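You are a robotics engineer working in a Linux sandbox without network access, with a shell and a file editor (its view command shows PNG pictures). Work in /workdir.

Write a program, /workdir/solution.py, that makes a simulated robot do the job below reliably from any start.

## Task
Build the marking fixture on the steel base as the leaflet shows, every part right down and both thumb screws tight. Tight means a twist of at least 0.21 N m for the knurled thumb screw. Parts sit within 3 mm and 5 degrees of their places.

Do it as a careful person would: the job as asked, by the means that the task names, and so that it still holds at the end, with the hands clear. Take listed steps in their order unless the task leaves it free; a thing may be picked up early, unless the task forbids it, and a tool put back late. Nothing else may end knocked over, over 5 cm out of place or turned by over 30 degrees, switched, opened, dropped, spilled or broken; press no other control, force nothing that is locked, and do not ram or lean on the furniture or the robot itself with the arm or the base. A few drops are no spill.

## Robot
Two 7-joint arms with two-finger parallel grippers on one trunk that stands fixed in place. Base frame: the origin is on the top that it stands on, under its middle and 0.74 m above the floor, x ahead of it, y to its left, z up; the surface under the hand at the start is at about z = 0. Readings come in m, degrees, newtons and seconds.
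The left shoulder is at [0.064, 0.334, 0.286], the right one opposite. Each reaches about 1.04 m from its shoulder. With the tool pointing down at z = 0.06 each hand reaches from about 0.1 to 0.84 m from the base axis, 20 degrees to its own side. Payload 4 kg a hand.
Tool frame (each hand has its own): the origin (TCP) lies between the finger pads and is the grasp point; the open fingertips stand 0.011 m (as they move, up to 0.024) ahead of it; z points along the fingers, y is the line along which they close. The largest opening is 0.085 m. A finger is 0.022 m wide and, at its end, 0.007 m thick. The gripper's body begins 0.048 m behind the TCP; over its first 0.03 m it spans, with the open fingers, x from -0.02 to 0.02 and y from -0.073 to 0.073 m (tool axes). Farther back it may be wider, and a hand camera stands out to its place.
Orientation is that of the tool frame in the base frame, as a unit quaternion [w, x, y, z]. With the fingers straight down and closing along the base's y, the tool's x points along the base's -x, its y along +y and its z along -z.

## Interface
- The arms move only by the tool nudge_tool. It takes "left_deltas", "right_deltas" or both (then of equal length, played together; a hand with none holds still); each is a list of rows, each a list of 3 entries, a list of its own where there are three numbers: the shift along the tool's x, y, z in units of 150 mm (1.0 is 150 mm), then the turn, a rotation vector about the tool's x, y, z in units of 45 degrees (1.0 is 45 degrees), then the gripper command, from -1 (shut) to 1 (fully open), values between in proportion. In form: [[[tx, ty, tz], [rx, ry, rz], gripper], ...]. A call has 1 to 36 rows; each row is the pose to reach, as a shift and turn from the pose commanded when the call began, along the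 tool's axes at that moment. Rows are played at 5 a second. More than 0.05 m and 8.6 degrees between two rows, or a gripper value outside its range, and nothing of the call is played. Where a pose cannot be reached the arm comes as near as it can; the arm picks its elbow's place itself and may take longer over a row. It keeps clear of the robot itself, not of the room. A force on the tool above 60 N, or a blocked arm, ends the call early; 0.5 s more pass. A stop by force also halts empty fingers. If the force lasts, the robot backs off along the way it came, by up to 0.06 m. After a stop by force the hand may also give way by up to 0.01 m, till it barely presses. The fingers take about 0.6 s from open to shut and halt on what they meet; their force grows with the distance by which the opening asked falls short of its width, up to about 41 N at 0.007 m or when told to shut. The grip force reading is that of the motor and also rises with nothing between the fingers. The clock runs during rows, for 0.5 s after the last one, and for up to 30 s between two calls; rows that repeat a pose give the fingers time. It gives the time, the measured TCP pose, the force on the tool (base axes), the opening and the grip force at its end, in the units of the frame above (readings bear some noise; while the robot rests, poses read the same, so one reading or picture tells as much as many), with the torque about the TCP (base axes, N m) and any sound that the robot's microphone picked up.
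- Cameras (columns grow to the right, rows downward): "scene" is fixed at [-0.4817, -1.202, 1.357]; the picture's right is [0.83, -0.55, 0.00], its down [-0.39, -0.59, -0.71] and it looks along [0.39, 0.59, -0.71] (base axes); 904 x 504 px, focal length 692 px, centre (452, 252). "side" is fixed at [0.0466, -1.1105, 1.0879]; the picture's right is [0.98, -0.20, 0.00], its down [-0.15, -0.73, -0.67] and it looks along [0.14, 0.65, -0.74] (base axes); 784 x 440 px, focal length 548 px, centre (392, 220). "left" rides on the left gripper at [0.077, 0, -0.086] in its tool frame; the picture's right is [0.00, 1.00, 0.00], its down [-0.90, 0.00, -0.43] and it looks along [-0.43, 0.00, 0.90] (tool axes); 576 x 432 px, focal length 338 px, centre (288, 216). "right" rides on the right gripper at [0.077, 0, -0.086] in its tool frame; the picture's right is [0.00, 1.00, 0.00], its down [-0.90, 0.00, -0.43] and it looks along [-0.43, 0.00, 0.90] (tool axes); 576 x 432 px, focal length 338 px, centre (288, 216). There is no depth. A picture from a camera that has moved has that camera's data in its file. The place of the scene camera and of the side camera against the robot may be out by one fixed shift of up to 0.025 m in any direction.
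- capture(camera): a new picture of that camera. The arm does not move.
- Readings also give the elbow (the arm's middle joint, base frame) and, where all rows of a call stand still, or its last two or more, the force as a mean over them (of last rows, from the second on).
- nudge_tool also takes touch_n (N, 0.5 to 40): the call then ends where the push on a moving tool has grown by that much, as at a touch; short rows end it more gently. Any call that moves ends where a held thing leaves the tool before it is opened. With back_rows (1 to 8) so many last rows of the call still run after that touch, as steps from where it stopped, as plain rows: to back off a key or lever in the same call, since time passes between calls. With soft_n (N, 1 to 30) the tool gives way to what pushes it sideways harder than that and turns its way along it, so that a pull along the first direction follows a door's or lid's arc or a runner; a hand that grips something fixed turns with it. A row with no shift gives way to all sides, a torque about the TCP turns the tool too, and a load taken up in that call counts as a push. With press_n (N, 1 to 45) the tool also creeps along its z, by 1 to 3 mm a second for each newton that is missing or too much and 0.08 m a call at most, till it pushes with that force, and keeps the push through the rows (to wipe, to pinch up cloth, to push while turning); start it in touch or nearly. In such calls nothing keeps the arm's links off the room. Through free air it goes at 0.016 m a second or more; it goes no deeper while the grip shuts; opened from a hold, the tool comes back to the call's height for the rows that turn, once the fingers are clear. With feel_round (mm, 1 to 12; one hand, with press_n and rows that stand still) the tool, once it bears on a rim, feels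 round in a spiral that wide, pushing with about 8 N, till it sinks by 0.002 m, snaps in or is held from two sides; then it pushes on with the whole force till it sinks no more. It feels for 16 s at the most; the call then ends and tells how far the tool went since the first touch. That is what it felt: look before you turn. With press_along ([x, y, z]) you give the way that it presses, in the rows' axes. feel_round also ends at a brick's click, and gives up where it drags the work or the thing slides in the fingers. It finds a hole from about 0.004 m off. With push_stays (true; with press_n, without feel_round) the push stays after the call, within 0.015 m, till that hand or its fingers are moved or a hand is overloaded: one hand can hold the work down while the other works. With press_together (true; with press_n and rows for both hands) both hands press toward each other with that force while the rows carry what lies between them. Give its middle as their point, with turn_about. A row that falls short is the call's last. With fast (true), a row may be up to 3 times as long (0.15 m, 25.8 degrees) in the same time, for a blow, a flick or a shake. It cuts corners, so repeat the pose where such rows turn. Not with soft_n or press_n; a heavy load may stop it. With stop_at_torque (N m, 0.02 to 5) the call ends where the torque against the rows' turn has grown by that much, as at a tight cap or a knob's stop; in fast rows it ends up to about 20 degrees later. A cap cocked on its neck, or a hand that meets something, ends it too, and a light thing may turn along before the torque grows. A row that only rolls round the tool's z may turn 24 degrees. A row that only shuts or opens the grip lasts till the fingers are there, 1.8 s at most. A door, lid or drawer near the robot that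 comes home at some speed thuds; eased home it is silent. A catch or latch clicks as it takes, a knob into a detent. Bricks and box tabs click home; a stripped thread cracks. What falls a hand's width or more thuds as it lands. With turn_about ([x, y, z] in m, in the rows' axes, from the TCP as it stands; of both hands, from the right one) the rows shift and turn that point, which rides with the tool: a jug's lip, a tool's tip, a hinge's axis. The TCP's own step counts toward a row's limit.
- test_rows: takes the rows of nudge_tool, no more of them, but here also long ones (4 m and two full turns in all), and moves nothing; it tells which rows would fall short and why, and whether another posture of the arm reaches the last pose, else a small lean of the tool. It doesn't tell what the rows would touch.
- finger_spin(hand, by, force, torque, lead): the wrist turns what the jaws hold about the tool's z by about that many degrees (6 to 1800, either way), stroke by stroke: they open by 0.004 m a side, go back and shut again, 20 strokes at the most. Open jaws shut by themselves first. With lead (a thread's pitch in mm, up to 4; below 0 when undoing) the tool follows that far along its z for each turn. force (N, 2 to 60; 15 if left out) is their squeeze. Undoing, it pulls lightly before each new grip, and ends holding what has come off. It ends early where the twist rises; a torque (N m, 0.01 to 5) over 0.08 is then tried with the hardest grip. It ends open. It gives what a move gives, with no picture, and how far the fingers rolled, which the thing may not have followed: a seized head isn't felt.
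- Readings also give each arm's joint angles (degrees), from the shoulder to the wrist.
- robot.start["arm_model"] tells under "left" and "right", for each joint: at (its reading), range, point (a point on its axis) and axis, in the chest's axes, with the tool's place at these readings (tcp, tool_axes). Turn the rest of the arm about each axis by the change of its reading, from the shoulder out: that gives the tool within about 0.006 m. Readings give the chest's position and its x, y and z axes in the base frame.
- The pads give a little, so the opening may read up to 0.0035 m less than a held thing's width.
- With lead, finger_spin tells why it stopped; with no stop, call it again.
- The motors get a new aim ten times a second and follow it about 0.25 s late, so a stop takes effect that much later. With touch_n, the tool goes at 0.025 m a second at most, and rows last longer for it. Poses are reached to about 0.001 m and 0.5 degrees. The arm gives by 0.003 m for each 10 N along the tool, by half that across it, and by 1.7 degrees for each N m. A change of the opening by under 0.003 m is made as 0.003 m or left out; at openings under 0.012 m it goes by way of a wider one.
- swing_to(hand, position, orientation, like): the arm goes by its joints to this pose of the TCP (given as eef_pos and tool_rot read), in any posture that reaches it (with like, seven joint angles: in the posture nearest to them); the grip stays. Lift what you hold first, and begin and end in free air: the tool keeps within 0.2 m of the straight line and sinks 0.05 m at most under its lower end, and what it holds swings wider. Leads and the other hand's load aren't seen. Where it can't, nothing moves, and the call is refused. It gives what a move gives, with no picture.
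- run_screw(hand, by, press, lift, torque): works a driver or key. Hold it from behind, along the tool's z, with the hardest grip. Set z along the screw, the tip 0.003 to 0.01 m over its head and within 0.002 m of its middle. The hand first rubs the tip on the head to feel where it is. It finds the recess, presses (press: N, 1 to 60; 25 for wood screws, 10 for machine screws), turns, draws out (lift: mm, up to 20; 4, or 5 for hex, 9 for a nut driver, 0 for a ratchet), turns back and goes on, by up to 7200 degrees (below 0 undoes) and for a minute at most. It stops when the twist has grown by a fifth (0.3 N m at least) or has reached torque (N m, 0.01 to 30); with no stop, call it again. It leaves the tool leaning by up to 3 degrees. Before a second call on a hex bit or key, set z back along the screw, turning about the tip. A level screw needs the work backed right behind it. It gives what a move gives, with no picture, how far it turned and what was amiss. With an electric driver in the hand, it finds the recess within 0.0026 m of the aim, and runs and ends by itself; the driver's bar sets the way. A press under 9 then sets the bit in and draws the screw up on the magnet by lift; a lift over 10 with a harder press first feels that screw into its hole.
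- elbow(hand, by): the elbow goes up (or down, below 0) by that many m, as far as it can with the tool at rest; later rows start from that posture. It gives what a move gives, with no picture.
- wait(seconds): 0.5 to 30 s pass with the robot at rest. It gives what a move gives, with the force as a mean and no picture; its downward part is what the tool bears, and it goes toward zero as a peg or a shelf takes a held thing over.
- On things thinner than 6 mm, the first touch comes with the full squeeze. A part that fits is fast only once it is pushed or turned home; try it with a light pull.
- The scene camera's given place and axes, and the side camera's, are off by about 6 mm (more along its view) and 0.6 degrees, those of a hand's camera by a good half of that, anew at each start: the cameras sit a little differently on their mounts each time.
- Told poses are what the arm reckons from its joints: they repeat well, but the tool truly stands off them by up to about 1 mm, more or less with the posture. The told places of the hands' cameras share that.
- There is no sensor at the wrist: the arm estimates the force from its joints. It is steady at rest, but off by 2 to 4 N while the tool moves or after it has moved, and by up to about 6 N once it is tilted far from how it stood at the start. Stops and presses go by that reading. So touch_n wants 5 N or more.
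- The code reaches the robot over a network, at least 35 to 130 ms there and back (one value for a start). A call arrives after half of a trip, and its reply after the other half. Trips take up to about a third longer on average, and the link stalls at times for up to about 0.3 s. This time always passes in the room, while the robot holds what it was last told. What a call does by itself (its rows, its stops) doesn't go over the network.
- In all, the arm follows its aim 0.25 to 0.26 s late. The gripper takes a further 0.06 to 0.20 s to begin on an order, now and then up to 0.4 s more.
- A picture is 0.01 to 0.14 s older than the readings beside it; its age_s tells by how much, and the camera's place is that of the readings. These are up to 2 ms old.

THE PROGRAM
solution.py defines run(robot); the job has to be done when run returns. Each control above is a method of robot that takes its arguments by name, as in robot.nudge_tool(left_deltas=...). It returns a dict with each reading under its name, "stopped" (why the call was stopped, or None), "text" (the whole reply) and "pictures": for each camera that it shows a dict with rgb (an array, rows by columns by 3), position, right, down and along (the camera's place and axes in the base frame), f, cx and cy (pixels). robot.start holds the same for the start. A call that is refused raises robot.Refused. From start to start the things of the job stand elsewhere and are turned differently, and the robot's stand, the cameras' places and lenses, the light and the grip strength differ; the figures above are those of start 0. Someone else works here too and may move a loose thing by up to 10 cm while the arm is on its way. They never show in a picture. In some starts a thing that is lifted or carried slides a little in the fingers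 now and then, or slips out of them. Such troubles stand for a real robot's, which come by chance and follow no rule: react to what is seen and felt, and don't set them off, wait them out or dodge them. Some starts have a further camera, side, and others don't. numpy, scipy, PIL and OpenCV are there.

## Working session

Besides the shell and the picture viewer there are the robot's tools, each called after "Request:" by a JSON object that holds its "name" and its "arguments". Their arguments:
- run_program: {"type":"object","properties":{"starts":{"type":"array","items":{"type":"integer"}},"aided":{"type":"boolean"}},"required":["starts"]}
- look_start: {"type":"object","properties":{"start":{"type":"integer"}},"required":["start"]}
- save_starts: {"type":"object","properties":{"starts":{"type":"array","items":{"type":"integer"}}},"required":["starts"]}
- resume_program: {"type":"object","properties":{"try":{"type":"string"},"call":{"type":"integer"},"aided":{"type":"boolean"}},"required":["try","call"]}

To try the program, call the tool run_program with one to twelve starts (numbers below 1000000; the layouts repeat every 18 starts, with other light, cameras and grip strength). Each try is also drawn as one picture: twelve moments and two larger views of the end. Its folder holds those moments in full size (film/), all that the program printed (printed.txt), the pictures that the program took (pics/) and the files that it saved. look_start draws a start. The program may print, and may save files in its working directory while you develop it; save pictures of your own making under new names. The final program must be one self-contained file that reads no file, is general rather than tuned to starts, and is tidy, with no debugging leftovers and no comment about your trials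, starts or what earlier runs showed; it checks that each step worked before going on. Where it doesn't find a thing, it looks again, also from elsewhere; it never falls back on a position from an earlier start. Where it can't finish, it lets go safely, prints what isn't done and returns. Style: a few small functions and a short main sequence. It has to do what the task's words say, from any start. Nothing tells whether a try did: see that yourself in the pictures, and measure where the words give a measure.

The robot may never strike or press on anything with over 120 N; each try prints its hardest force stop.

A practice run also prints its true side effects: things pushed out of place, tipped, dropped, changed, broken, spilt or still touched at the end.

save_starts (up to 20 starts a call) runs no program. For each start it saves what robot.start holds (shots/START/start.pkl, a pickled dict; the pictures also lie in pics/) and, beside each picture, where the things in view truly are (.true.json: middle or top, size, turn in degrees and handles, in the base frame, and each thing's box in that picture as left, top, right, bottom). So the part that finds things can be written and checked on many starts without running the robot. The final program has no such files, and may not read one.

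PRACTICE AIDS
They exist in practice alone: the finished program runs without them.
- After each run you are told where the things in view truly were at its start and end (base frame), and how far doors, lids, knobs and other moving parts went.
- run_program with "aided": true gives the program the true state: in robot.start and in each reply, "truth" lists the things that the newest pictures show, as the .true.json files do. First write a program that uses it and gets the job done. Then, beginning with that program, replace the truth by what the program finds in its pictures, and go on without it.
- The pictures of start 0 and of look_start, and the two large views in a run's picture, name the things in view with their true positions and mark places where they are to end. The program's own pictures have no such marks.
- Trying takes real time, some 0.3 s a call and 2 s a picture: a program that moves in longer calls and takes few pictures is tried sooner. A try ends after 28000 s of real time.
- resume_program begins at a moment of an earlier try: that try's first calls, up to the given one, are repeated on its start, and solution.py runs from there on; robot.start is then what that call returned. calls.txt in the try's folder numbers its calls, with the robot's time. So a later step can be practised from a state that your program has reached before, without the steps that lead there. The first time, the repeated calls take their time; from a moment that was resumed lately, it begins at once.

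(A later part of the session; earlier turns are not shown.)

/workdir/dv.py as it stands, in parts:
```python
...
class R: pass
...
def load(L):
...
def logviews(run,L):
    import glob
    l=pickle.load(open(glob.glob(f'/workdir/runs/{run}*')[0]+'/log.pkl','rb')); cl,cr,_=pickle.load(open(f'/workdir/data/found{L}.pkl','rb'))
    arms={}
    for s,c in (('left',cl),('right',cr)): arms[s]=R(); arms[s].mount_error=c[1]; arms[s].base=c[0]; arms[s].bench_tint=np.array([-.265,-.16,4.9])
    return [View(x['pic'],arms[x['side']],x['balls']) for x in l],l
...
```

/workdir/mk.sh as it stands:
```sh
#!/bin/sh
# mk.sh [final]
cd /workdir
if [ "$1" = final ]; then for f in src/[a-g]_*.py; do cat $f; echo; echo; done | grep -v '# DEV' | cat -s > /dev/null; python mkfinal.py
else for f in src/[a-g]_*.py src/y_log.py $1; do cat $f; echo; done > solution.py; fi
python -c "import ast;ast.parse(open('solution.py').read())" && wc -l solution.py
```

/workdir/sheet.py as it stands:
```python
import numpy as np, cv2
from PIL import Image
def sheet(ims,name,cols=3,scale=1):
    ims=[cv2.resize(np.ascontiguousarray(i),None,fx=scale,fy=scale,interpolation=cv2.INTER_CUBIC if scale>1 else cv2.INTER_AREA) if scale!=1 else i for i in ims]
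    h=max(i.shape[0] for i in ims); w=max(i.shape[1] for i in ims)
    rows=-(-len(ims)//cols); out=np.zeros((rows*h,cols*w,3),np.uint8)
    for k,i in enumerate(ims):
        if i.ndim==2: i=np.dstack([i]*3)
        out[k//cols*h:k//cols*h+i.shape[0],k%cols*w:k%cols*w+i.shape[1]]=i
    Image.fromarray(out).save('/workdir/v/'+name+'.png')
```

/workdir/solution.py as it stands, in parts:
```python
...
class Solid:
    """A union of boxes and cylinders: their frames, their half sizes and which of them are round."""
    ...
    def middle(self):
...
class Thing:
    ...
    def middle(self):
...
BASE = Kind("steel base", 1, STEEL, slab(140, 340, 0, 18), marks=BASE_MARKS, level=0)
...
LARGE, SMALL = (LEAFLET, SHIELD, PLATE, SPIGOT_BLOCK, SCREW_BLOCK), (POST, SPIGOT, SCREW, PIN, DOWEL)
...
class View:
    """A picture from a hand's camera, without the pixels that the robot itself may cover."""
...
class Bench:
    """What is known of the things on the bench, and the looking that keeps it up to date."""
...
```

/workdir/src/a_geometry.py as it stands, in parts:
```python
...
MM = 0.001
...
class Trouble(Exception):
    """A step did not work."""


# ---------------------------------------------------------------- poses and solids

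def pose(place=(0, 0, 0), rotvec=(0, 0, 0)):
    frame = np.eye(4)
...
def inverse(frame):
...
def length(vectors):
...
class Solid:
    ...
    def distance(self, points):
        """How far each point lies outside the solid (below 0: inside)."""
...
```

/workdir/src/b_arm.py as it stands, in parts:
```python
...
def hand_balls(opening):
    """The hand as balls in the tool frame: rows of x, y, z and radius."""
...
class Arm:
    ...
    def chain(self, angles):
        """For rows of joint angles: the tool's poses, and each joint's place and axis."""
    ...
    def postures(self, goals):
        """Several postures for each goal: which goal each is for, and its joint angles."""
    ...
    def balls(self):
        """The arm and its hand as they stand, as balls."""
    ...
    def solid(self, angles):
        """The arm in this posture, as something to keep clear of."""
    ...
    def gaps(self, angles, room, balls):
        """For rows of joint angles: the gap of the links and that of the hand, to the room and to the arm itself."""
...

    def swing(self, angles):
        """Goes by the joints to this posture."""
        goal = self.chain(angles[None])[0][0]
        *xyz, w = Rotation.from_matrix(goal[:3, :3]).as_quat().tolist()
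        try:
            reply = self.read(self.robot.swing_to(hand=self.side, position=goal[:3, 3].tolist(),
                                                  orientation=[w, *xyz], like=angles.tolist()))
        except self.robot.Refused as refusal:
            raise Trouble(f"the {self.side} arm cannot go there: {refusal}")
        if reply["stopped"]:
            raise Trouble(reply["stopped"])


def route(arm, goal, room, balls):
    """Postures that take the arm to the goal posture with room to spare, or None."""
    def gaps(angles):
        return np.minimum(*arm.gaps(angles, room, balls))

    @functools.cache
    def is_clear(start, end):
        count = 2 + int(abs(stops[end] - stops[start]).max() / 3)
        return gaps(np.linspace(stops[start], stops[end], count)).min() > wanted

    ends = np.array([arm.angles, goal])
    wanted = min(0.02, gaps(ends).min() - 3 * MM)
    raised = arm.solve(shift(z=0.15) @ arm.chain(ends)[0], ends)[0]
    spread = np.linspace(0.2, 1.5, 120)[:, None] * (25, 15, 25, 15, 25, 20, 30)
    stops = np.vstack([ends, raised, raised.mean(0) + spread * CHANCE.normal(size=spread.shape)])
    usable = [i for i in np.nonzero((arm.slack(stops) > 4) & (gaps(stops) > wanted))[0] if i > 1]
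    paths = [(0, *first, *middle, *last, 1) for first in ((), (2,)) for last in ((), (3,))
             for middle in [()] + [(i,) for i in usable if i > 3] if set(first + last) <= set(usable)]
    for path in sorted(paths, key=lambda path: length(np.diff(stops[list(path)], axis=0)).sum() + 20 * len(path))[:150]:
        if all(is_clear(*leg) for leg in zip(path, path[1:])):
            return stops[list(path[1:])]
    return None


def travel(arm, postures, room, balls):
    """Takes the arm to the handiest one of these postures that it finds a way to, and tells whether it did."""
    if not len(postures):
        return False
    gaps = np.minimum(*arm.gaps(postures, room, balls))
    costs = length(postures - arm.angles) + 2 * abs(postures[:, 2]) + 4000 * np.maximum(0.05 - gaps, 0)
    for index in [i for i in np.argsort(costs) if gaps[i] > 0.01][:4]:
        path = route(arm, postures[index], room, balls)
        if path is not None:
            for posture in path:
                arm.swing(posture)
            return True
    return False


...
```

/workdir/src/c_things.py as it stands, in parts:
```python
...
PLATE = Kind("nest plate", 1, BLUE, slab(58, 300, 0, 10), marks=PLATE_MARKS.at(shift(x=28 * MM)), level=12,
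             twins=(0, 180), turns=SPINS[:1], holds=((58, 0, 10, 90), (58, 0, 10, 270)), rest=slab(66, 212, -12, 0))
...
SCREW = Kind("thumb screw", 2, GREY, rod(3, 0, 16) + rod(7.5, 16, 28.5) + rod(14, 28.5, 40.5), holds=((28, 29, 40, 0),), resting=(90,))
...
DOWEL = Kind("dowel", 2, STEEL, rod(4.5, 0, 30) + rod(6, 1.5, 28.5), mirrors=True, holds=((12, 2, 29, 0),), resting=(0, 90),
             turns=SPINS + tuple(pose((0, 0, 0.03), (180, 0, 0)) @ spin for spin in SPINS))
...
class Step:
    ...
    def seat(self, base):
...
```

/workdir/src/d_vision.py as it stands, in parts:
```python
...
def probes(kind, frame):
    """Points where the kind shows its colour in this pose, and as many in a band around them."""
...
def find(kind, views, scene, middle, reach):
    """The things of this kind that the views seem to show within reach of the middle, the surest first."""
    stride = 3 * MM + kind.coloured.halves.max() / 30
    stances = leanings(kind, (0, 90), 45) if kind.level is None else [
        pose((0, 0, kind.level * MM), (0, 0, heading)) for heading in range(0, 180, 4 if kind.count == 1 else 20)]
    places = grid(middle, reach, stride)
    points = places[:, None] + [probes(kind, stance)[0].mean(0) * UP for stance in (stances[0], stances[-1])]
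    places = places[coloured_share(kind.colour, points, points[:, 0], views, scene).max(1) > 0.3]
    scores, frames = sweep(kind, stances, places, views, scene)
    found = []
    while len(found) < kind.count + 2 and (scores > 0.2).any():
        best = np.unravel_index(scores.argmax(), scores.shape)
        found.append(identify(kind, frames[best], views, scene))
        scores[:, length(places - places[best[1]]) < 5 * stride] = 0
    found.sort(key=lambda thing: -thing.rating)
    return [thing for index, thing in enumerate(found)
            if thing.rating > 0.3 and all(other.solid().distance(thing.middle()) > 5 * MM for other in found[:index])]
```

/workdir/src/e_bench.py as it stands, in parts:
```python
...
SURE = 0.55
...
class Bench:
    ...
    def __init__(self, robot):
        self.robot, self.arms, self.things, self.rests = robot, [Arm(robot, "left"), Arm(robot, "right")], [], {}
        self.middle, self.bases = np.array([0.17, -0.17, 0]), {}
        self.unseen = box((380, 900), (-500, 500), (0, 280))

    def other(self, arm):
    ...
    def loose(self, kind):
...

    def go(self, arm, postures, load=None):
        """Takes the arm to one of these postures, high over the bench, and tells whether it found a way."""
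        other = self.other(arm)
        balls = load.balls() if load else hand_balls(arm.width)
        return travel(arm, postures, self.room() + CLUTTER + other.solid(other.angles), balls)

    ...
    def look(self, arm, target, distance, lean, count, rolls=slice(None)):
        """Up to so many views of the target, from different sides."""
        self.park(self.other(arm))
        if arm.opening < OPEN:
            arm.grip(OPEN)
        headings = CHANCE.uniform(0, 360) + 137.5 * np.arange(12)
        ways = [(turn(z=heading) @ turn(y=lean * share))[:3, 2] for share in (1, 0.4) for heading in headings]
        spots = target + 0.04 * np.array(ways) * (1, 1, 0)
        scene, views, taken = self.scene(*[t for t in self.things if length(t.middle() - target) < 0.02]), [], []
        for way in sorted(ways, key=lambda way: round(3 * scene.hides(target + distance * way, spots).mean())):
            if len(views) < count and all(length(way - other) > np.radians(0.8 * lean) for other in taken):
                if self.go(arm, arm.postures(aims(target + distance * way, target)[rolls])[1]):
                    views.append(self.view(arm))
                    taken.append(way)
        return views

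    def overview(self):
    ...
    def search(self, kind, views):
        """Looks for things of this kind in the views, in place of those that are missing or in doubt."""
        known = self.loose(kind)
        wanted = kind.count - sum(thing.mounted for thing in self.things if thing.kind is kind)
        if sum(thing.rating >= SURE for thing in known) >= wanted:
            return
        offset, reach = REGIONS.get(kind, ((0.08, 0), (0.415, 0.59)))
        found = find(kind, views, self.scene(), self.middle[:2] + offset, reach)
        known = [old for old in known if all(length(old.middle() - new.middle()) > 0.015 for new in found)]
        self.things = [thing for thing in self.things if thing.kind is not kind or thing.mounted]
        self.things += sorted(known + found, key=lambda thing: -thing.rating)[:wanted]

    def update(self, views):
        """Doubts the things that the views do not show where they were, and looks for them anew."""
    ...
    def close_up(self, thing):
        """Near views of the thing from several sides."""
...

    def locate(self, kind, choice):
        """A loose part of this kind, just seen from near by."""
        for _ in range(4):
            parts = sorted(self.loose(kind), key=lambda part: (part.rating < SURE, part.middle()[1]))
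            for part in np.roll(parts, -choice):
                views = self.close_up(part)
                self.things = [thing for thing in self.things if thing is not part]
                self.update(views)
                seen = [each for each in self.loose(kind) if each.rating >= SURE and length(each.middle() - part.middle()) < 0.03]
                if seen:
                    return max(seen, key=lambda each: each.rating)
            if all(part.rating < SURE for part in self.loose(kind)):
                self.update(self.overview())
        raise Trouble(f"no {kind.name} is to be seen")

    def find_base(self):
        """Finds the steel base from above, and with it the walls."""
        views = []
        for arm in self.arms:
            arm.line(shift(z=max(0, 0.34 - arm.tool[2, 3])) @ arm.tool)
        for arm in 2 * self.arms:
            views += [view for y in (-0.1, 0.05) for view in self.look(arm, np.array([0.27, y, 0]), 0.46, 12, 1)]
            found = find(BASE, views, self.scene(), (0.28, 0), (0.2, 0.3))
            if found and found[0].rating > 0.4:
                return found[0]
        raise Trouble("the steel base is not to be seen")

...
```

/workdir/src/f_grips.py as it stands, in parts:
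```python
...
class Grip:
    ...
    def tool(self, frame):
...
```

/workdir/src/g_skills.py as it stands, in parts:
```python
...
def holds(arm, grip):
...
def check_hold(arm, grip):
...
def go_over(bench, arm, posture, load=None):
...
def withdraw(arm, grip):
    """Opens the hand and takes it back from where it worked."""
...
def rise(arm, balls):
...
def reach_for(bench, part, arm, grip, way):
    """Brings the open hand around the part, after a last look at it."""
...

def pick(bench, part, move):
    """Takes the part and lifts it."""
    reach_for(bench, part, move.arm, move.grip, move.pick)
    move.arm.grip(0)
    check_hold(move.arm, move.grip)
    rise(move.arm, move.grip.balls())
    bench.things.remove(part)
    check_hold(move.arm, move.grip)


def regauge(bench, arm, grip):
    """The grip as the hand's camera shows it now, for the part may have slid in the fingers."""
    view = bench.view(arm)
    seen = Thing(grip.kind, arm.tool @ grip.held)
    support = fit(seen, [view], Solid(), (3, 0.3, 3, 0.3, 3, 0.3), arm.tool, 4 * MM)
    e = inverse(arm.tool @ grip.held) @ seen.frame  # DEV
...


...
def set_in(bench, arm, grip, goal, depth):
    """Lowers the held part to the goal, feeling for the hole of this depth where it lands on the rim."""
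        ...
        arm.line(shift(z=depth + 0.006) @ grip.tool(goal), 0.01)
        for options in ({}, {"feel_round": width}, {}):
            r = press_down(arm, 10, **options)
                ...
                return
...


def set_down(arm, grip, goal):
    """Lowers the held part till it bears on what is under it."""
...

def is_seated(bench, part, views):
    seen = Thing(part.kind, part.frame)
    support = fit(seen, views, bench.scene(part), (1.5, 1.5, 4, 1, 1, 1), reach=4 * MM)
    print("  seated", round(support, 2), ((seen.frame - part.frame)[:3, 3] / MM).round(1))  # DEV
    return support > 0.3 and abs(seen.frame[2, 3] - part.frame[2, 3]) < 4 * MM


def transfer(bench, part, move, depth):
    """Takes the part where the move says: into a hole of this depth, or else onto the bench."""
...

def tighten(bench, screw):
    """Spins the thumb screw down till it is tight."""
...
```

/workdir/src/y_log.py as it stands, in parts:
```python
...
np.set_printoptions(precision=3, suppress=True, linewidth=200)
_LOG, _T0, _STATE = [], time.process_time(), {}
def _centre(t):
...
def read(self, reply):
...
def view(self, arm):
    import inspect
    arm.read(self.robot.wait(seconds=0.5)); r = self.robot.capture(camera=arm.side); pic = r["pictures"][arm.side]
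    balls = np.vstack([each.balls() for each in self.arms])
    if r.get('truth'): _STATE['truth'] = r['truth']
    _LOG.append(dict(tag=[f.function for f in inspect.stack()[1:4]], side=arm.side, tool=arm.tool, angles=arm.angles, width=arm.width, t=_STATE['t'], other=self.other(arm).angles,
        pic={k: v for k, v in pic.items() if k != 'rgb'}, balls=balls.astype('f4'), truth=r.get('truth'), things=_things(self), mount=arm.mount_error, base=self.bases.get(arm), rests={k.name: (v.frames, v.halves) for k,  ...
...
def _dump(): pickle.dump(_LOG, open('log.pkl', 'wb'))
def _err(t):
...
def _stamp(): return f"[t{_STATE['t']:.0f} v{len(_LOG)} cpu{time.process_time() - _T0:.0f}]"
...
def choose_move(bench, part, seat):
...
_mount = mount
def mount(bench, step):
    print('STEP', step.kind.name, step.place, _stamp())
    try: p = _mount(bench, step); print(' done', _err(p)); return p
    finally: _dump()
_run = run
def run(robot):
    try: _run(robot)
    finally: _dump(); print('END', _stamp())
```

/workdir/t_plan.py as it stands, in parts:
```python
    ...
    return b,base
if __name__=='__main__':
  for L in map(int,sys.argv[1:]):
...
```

View /workdir/runs/017_start5/film.png

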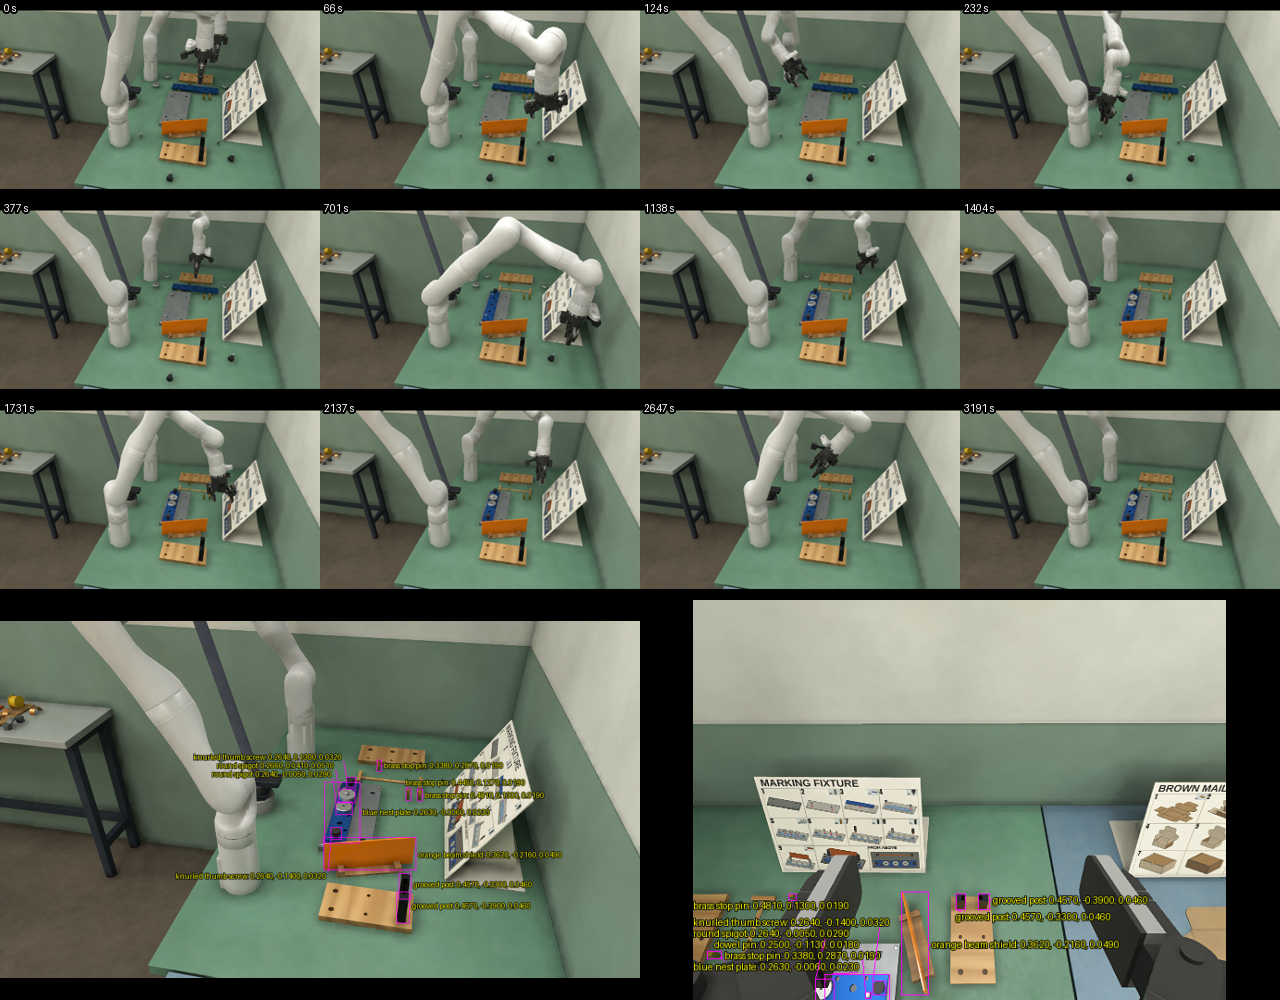

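```bash
cd /workdir && for d in runs/009* runs/010*; do echo $d $(stat -c %y $d/printed.txt | cut -c12-19) $(stat -c %y $d/solution.py | cut -c12-19) $(ls -t $d/pics | tail -1 | xargs -I{} stat -c %y $d/pics/{} | cut -c12-19); done; cat > lg.py <<'E'
from dv import *
import glob,json
from PIL import Image
K={k.name:k for k in (BASE,)+LARGE+SMALL}
class Log:
    def __init__(s,run):
        s.dir=glob.glob(f'/workdir/runs/{run}*')[0]; s.l=pickle.load(open(s.dir+'/log.pkl','rb'))
        s.files=[f for f in sorted(glob.glob(s.dir+'/pics/*.png'),key=lambda f:int(f.split('/')[-1].split('_')[0])) if not f.split('/')[-1].startswith('000')][-len(s.l):]
        s.arms={}
        for side in('left','right'):
            a=s.arms[side]=R(); a.side=side; a.mount_error=[x for x in s.l if x['side']==side][-1]['mount']; a.bench_tint=np.array([-.265,-.16,4.9]); a.base=[x for x in s.l if x['side']==side][-1]['base']
    def rgb(s,i): return np.array(Image.open(s.files[i]).convert('RGB'))
    def view(s,i): x=s.l[i]; return View(dict(x['pic'],rgb=s.rgb(i)),s.arms[x['side']],x['balls'].astype(float))
    def things(s,i): return [Thing(K[n],f,r,m) for n,f,r,m in s.l[i]['things']]
    def bench(s,i):
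        b=Bench.__new__(Bench); b.things=s.things(i); b.middle=b.things[0].middle()*(1,1,0); b.unseen=Solid(); b.rests={K[k]:Solid(f,h,np.zeros(len(f),bool)) for k,(f,h) in s.l[i]['rests'].items()}; return b
    def show(s,ids,name='t',cols=3,scale=1):
        ims=[]
        for i in ids:
            im=s.rgb(i); cv2.putText(im,f"{i} {s.l[i]['tag'][0]} t{s.l[i]['t']:.0f} {s.l[i]['side'][0]}",(5,20),0,0.6,(255,255,0),2); ims.append(im)
        sheet(ims,name,cols,scale)
if __name__=='__main__': Log(sys.argv[1]).show(list(map(int,sys.argv[2:])))
E
OMP_NUM_THREADS=1 python lg.py 017 53 54 55 74 75 76; awk '$2>695 && $2<725 || $2>1094 && $2<1130' runs/017_start5/calls.txt | tr '\n' ';'
```

```text
runs/009_start1 16:38:22 16:38:22 00:00:00
runs/009_start2 16:38:32 16:38:32 00:00:00
runs/009_start3 16:38:21 16:38:21 00:00:00
runs/009_start4 16:38:22 16:38:21 00:00:00
runs/009_start5 16:38:33 16:38:32 00:00:00
runs/009_start6 16:38:33 16:38:33 00:00:00
runs/009_start7 16:38:21 16:38:21 00:00:00
runs/009_start9 16:38:33 16:38:33 00:00:00
runs/010_start10 16:39:13 16:39:12 00:00:00
runs/010_start11 16:39:20 16:39:20 00:00:00
runs/010_start12 16:39:12 16:39:12 00:00:00
runs/010_start13 16:39:11 16:39:11 00:00:00
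runs/010_start14 16:39:23 16:39:22 00:00:00
runs/010_start15 16:39:13 16:39:13 00:00:00
runs/010_start16 16:39:22 16:39:21 00:00:00
runs/010_start17 16:39:23 16:39:21 00:00:00
232 700.8 s nudge_tool;233 703.3 s swing_to;234 708.5 s swing_to;235 709.6 s nudge_tool;236 710.7 s wait;237 710.8 s capture;238 714.2 s nudge_tool;239 715.8 s nudge_tool;240 717.3 s nudge_tool;241 718.7 s nudge_tool;242 719.8 s wait;243 719.8 s capture;244 721.2 s nudge_tool;245 722.8 s nudge_tool;340 1094.2 s wait;341 1094.2 s capture;342 1101.7 s nudge_tool;343 1103.2 s swing_to;344 1104.2 s nudge_tool;345 1105.2 s wait;346 1105.3 s capture;347 1109.0 s nudge_tool;348 1110.5 s nudge_tool;349 1112.3 s nudge_tool;350 1120.5 s swing_to;351 1121.8 s nudge_tool;352 1123.6 s nudge_tool;353 1124.9 s nudge_tool;354 1126.0 s wait;355 1126.0 s capture;356 1126.8 s nudge_tool;357 1128.4 s nudge_tool;
```

View /workdir/v/t.png

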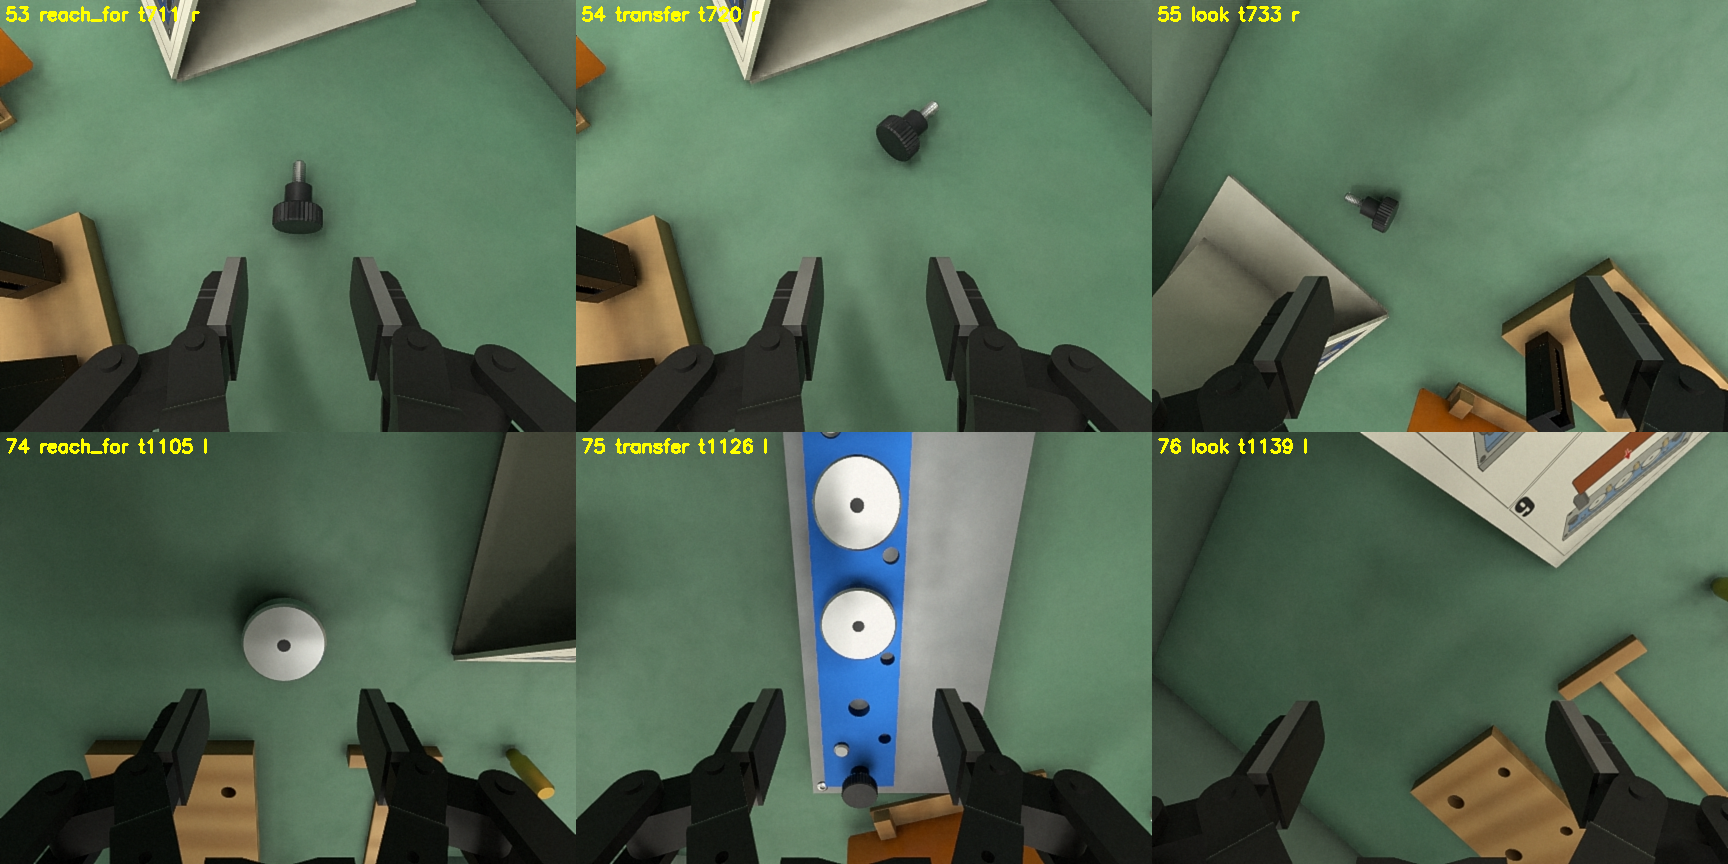

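```bash
cd /workdir && python - <<'E'
p='src/b_arm.py'; s=open(p).read()
i=s.index("    def swing(self"); j=s.index("def route(")
s=s[:i]+'''    def swing(self, angles, splits=2):
        """Goes by the joints to this posture, by halves if need be, and tells whether it got there."""
        goal = self.chain(angles[None])[0][0]
        *xyz, w = Rotation.from_matrix(goal[:3, :3]).as_quat().tolist()
        try:
            reply = self.read(self.robot.swing_to(hand=self.side, position=goal[:3, 3].tolist(),
                                                  orientation=[w, *xyz], like=angles.tolist()))
        except self.robot.Refused as refusal:
            print("   REFUSED", refusal, self.angles.round(), angles.round())  # DEV
            return splits > 0 and all(self.swing(stop, splits - 1) for stop in ((self.angles + angles) / 2, angles))
        if abs(self.angles - angles).max() > 10: print("   POSTURE", self.angles.round(), angles.round())  # DEV
        if reply["stopped"]:
            raise Trouble(reply["stopped"])
        return True


'''+s[j:]
s=s.replace('''if gaps[i] > 0.01][:4]:
        path = route(arm, postures[index], room, balls)
        if path is not None:
            for posture in path:
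                arm.swing(posture)
            return True
''','''if gaps[i] > least][:4]:
        path = route(arm, postures[index], room, balls)
        if path is not None and all(arm.swing(posture) for posture in path):
            return True
    if len(postures) == 1: print("   NOWAY", gaps, arm.angles.round(), postures.round())  # DEV
''').replace("def travel(arm, postures, room, balls):","def travel(arm, postures, room, balls, least):")
open(p,'w').write(s)

p='src/e_bench.py'; s=open(p).read()
s=s.replace("def go(self, arm, postures, load=None):","def go(self, arm, postures, load=None, least=4 * MM):").replace("other.solid(other.angles), balls)","other.solid(other.angles), balls, least)")
s=s.replace("target)[rolls])[1]):","target)[rolls])[1], least=0.012):")
s=s.replace("self.middle, self.bases = np.array([0.17, -0.17, 0]), {}","self.middle, self.bases, self.leads = np.array([0.17, -0.17, 0]), {}, []")
s=s.replace('''        known = [old for old in known if all(length(old.middle() - new.middle()) > 0.015 for new in found)]
''','''        self.leads += [thing for thing in found if thing.rating < SURE]
        found = [thing for thing in found if thing.rating >= SURE]
        known = [old for old in known if all(length(old.middle() - new.middle()) > 0.015 for new in found)]
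''')
i=s.index("    def locate(self"); j=s.index("    def find_base(self")
s=s[:i]+'''    def locate(self, kind, choice):
        """A loose part of this kind, just seen from near by."""
        for sweeps in range(3):
            if sweeps:
                self.update(self.overview())
            for _ in range(5):
                parts = sorted(self.loose(kind), key=lambda part: (part.rating < SURE, part.middle()[1]))
                leads = sorted([lead for lead in self.leads if lead.kind is kind], key=lambda lead: -lead.rating)
                if not parts + leads:
                    break
                part = parts[choice % len(parts)] if parts else leads[0]
                views = self.close_up(part)
                self.things = [thing for thing in self.things if thing is not part]
                self.update(views)
                self.leads = [lead for lead in self.leads if length(lead.middle() - part.middle()) > 0.04]
                seen = [each for each in self.loose(kind) if each.rating >= SURE and length(each.middle() - part.middle()) < 0.03]
                if seen:
                    return max(seen, key=lambda each: each.rating)
        raise Lost(f"no {kind.name} is to be seen")

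'''+s[j:]
open(p,'w').write(s)
p='src/a_geometry.py'; s=open(p).read()
s=s.replace('''    """A step did not work."""
''','''    """A step did not work."""


class Lost(Trouble):
    """A thing is nowhere to be seen."""
''')
open(p,'w').write(s)
p='src/d_vision.py'; s=open(p).read()
s=s.replace("all(other.solid().distance(thing.middle()) > 5 * MM for other in found[:index])]","all(other.solid().distance(probes(kind, thing.frame)[0]).min() > 0 for other in found[:index])]")
open(p,'w').write(s)

p='src/g_skills.py'; s=open(p).read()
s=s.replace('for options in ({}, {"feel_round": width}, {}):','for options in ({"feel_round": width}, {}):')
i=s.index("def pick("); j=s.index("def regauge(")
s=s[:i]+s[j:]
i=s.index("def transfer("); j=s.index("def tighten(")
s=s[:i]+'''def carry(bench, arm, grip, way, goal, depth):
    """Lifts the held part and takes it to the goal: into a hole of this depth, or else onto the bench."""
    rise(arm, grip.balls())
    check_hold(arm, grip)
    go_over(bench, arm, way.loaded, grip)
    check_hold(arm, grip)
    if depth:
        set_in(bench, arm, grip, goal, depth)
    else:
        set_down(arm, grip, goal)


def transfer(bench, part, move, depth):
    """Takes the part where the move says, or else back, and gives a last view of it."""
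    arm, grip = move.arm, move.grip
    goal = bench.bases[arm] @ inverse(bench.things[0].frame) @ move.place.frame
    try:
        reach_for(bench, part, arm, grip, move.pick)
        arm.grip(0)
        check_hold(arm, grip)
        bench.things.remove(part)
        try:
            carry(bench, arm, grip, move.place, goal, depth)
            part.frame = goal
        except Trouble as trouble:
            print(f"{part.kind.name}: {trouble}")
            if holds(arm, grip):
                carry(bench, arm, grip, move.pick, part.frame, 0)
            else:
                print("  LOST at", (arm.tool @ grip.held)[:3, 3].round(3), "from", part.frame[:3, 3].round(3), "to", goal[:3, 3].round(3), arm.width)  # DEV
                part.frame, part.rating = pose(arm.tool[:3, 3] * (1, 1, 0)), 0
        finally:
            bench.things.append(part)
    finally:
        withdraw(arm, grip)
        view = bench.view(arm)
        rise(arm, hand_balls(arm.width))
    return goal, view


def mount(bench, step):
    """Finds a part for the step and seats it."""
    for attempt in range(8):
        try:
            part = bench.locate(step.kind, attempt // 3)
            move, direct = choose_move(bench, part, step.seat(bench.things[0].frame))
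            goal, view = transfer(bench, part, move, step.depth * MM if direct else 0)
            if direct and is_seated(bench, part, goal, [view]):
                part.frame, part.rating, part.mounted = goal, 1, True
                return part
            if part.rating == 0:
                views = bench.close_up(part)
                bench.update(views)
        except Lost:
            raise
        except Trouble as trouble:
            print(f"{step.kind.name}: {trouble}")
    raise Trouble(f"the {step.kind.name} could not be seated")


'''+s[j:]
s=s.replace('''def is_seated(bench, part, views):
    seen = Thing(part.kind, part.frame)''','''def is_seated(bench, part, seat, views):
    seen = Thing(part.kind, seat)''').replace("(seen.frame - part.frame)[:3, 3] / MM).round(1))  # DEV\n    return support > 0.3 and abs(seen.frame[2, 3] - part.frame[2, 3]) < 4 * MM","(seen.frame - seat)[:3, 3] / MM).round(1))  # DEV\n    return support > 0.45 and abs(seen.frame[2, 3] - seat[2, 3]) < 4 * MM")
open(p,'w').write(s)

p='src/y_log.py'; s=open(p).read()
s=s.replace("_LOG, _T0","""import builtins
_TR = open('trace.txt', 'w')
def print(*a): builtins.print(*a, file=_TR, flush=True)
_FAILS = []
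_LOG, _T0""")
s=s.replace('''    try: p = _mount(bench, step); print(' done', _err(p)); return p
''','''    if len(_FAILS) > 2: raise Trouble('enough')
    try: p = _mount(bench, step); print(' done', _err(p)); return p
    except Trouble as e:
        print('FAILED', e); _FAILS.append(step.kind.name)
        if step.kind in (DOWEL, PLATE, SCREW): raise
''')
s=s.replace("finally: _dump(); print('END', _stamp())","finally: _dump(); print('END', _stamp()); builtins.print('END', _stamp(), _FAILS)")
s=s.replace("    if r.get('truth'): _STATE['truth'] = r['truth']\n","    if r.get('truth'): _STATE['truth'] = r['truth']\n")
s=s.replace("arm.read(self.robot.wait(seconds=0.5)); r = self.robot.capture","arm.read(self.robot.wait(seconds=0.5)); r = self.robot.capture")
open(p,'w').write(s)
E
./mk.sh; python - <<'E'
import pickle
l=pickle.load(open('/workdir/runs/017_start5/log.pkl','rb'))
for i in (22,23,24,25,26,27,38): print(i,l[i]['tag'],[(t['name'],t['centre']) for t in l[i]['truth'] or []])
print(pickle.load(open('/workdir/data/foundb5.pkl','rb'))[:2])
E
```

```text
1259 solution.py
22 ['look', 'close_up', 'locate'] [('blue nest plate', [0.382, 0.222, 0.017]), ('dowel pin', [0.536, -0.257, 0.015]), ('grooved post', [0.457, -0.33, 0.046]), ('dowel pin', [0.151, -0.286, 0.015]), ('grooved post', [0.457, -0.39, 0.046]), ('round spigot', [0.12, 0.225, 0.011]), ('brass stop pin', [0.445, 0.127, 0.019]), ('round spigot', [0.577, 0.298, 0.011]), ('brass stop pin', [0.338, 0.287, 0.019]), ('round spigot', [0.173, 0.359, 0.011]), ('brass stop pin', [0.481, 0.13, 0.019]), ('orange beam shield', [0.362, -0.216, 0.049]), ('knurled thumb screw', [0.598, -0.343, 0.014]), ('knurled thumb screw', [0.337, -0.503, 0.014]), ('screw block', [0.377, -0.36, 0.008]), ('shield rest', [0.362, -0.216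, 0.01])]
23 ['look', 'close_up', 'locate'] [('blue nest plate', [0.382, 0.222, 0.017]), ('dowel pin', [0.536, -0.257, 0.015]), ('grooved post', [0.457, -0.33, 0.046]), ('dowel pin', [0.151, -0.286, 0.015]), ('grooved post', [0.457, -0.39, 0.046]), ('round spigot', [0.12, 0.225, 0.011]), ('brass stop pin', [0.445, 0.127, 0.019]), ('round spigot', [0.577, 0.298, 0.011]), ('brass stop pin', [0.338, 0.287, 0.019]), ('round spigot', [0.173, 0.359, 0.011]), ('brass stop pin', [0.481, 0.13, 0.019]), ('orange beam shield', [0.362, -0.216, 0.049]), ('knurled thumb screw', [0.598, -0.343, 0.014]), ('knurled thumb screw', [0.337, -0.503, 0.014]), ('shield rest', [0.362, -0.216, 0.01]), ('screw block', [0.377, -0.36, 0.008])]
24 ['look', 'close_up', 'locate'] [('blue nest plate', [0.382, 0.222, 0.017]), ('dowel pin', [0.536, -0.257, 0.015]), ('grooved post', [0.457, -0.33, 0.046]), ('dowel pin', [0.151, -0.286, 0.015]), ('grooved post', [0.457, -0.39, 0.046]), ('round spigot', [0.12, 0.225, 0.011]), ('brass stop pin', [0.445, 0.127, 0.019]), ('round spigot', [0.577, 0.298, 0.011]), ('brass stop pin', [0.338, 0.287, 0.019]), ('round spigot', [0.173, 0.359, 0.011]), ('brass stop pin', [0.481, 0.13, 0.019]), ('orange beam shield', [0.362, -0.216, 0.049]), ('knurled thumb screw', [0.598, -0.343, 0.014]), ('knurled thumb screw', [0.337, -0.503, 0.014]), ('shield rest', [0.362, -0.216, 0.01]), ('screw block', [0.377, -0.36, 0.008])]
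25 ['reach_for', 'pick', 'transfer'] [('blue nest plate', [0.382, 0.222, 0.017]), ('dowel pin', [0.536, -0.257, 0.015]), ('grooved post', [0.457, -0.33, 0.046]), ('dowel pin', [0.151, -0.286, 0.015]), ('grooved post', [0.457, -0.39, 0.046]), ('round spigot', [0.12, 0.225, 0.011]), ('brass stop pin', [0.445, 0.127, 0.019]), ('round spigot', [0.577, 0.298, 0.011]), ('brass stop pin', [0.338, 0.287, 0.019]), ('round spigot', [0.173, 0.359, 0.011]), ('brass stop pin', [0.481, 0.13, 0.019]), ('orange beam shield', [0.362, -0.216, 0.049]), ('knurled thumb screw', [0.598, -0.343, 0.014]), ('knurled thumb screw', [0.337, -0.503, 0.014]), ('shield rest', [0.362, -0.216, 0.01]), ('screw block', [0.377, -0.36, 0.008])]
26 ['regauge', 'set_in', 'transfer'] [('blue nest plate', [0.382, 0.222, 0.017]), ('dowel pin', [0.536, -0.257, 0.015]), ('grooved post', [0.457, -0.33, 0.046]), ('dowel pin', [0.25, 0.102, 0.046]), ('grooved post', [0.457, -0.39, 0.046]), ('round spigot', [0.12, 0.225, 0.011]), ('brass stop pin', [0.445, 0.127, 0.019]), ('round spigot', [0.577, 0.298, 0.011]), ('brass stop pin', [0.338, 0.287, 0.019]), ('round spigot', [0.173, 0.359, 0.011]), ('brass stop pin', [0.481, 0.13, 0.019]), ('orange beam shield', [0.362, -0.216, 0.049]), ('knurled thumb screw', [0.598, -0.343, 0.014]), ('knurled thumb screw', [0.337, -0.503, 0.014]), ('plate rest', [0.382, 0.222, 0.006]), ('spigot block', [0.377, 0.377, 0.008])]
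27 ['transfer', 'mount', 'mount'] [('blue nest plate', [0.382, 0.222, 0.017]), ('dowel pin', [0.536, -0.257, 0.015]), ('grooved post', [0.457, -0.33, 0.046]), ('dowel pin', [0.25, 0.103, 0.018]), ('grooved post', [0.457, -0.39, 0.046]), ('round spigot', [0.12, 0.225, 0.011]), ('brass stop pin', [0.445, 0.127, 0.019]), ('round spigot', [0.577, 0.298, 0.011]), ('brass stop pin', [0.338, 0.287, 0.019]), ('round spigot', [0.173, 0.359, 0.011]), ('brass stop pin', [0.481, 0.13, 0.019]), ('orange beam shield', [0.362, -0.216, 0.049]), ('knurled thumb screw', [0.598, -0.343, 0.014]), ('knurled thumb screw', [0.337, -0.503, 0.014]), ('plate rest', [0.382, 0.222, 0.006]), ('spigot block', [0.377, 0.377, 0.008])]
38 ['regauge', 'set_in', 'transfer'] [('blue nest plate', [0.265, -0.006, 0.053]), ('dowel pin', [0.25, -0.113, 0.018]), ('grooved post', [0.457, -0.33, 0.046]), ('dowel pin', [0.25, 0.103, 0.018]), ('grooved post', [0.457, -0.39, 0.046]), ('round spigot', [0.12, 0.225, 0.011]), ('brass stop pin', [0.445, 0.127, 0.019]), ('round spigot', [0.577, 0.298, 0.011]), ('brass stop pin', [0.338, 0.287, 0.019]), ('round spigot', [0.173, 0.359, 0.011]), ('brass stop pin', [0.481, 0.13, 0.019]), ('orange beam shield', [0.362, -0.216, 0.049]), ('knurled thumb screw', [0.598, -0.343, 0.014]), ('knurled thumb screw', [0.337, -0.503, 0.014]), ('shield rest', [0.362, -0.216, 0.01]), ('plate rest', [0.382, 0.222, 0.006])]
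((array([[ 9.99999884e-01,  2.48026288e-04,  4.13946031e-04,
         2.92480083e-01],
       [-2.48036398e-04,  9.99999969e-01,  2.43711011e-05,
        -6.39820137e-03],
       [-4.13939974e-04, -2.44737720e-05,  9.99999914e-01,
        -1.11171899e-03],
       [ 0.00000000e+00,  0.00000000e+00,  0.00000000e+00,
         1.00000000e+00]]), array([ 1.49090246e-03,  1.97961327e-04, -6.85809798e-03,  3.73254468e-03,
        3.39373229e-03, -2.31588762e-05])), (array([[ 9.99999146e-01,  9.32392229e-04,  9.16002317e-04,
         2.91948015e-01],
       [-9.33410162e-04,  9.99998947e-01,  1.11147878e-03,
        -4.63246943e-03],
       [-9.14965018e-04, -1.11233283e-03,  9.99998963e-01,
         1.67634191e-03],
       [ 0.00000000e+00,  0.00000000e+00,  0.00000000e+00,
         1.00000000e+00]]), array([-0.00322443, -0.00206123,  0.0004116 , -0.00745098, -0.00073638,
       -0.00230846])))
```

```bash
cd /workdir && ls && wc -l src/*.py solution.py && cat mk.sh
```

```text
body.py
col1.py
crops.py
data
dev_list.py
dv.py
kin0.py
lg.py
lib0.py
meas1.py
mk.sh
mkx.py
old
pics
runs
sheet.py
shots
show_survey.py
showlog.py
solution.py
src
start0
t_base.py
t_case.py
t_find.py
t_leaf.py
t_mask.py
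t_ortho.py
t_plan.py
t_post.py
t_tint.py
tf.sh
tp.sh
util0.py
v
x1.py
x2.py
x3.py
x4.py
x5.py
   125 src/a_geometry.py
   199 src/b_arm.py
   101 src/c_things.py
   255 src/d_vision.py
   161 src/e_bench.py
   157 src/f_grips.py
   187 src/g_skills.py
    52 src/x_dev.py
    33 src/x_survey.py
    66 src/y_log.py
  1259 solution.py
  2595 total
#!/bin/sh
# mk.sh [final]
cd /workdir
if [ "$1" = final ]; then for f in src/[a-g]_*.py; do cat $f; echo; echo; done | grep -v '# DEV' | cat -s > /dev/null; python mkfinal.py
else for f in src/[a-g]_*.py src/y_log.py $1; do cat $f; echo; done > solution.py; fi
python -c "import ast;ast.parse(open('solution.py').read())" && wc -l solution.py
```

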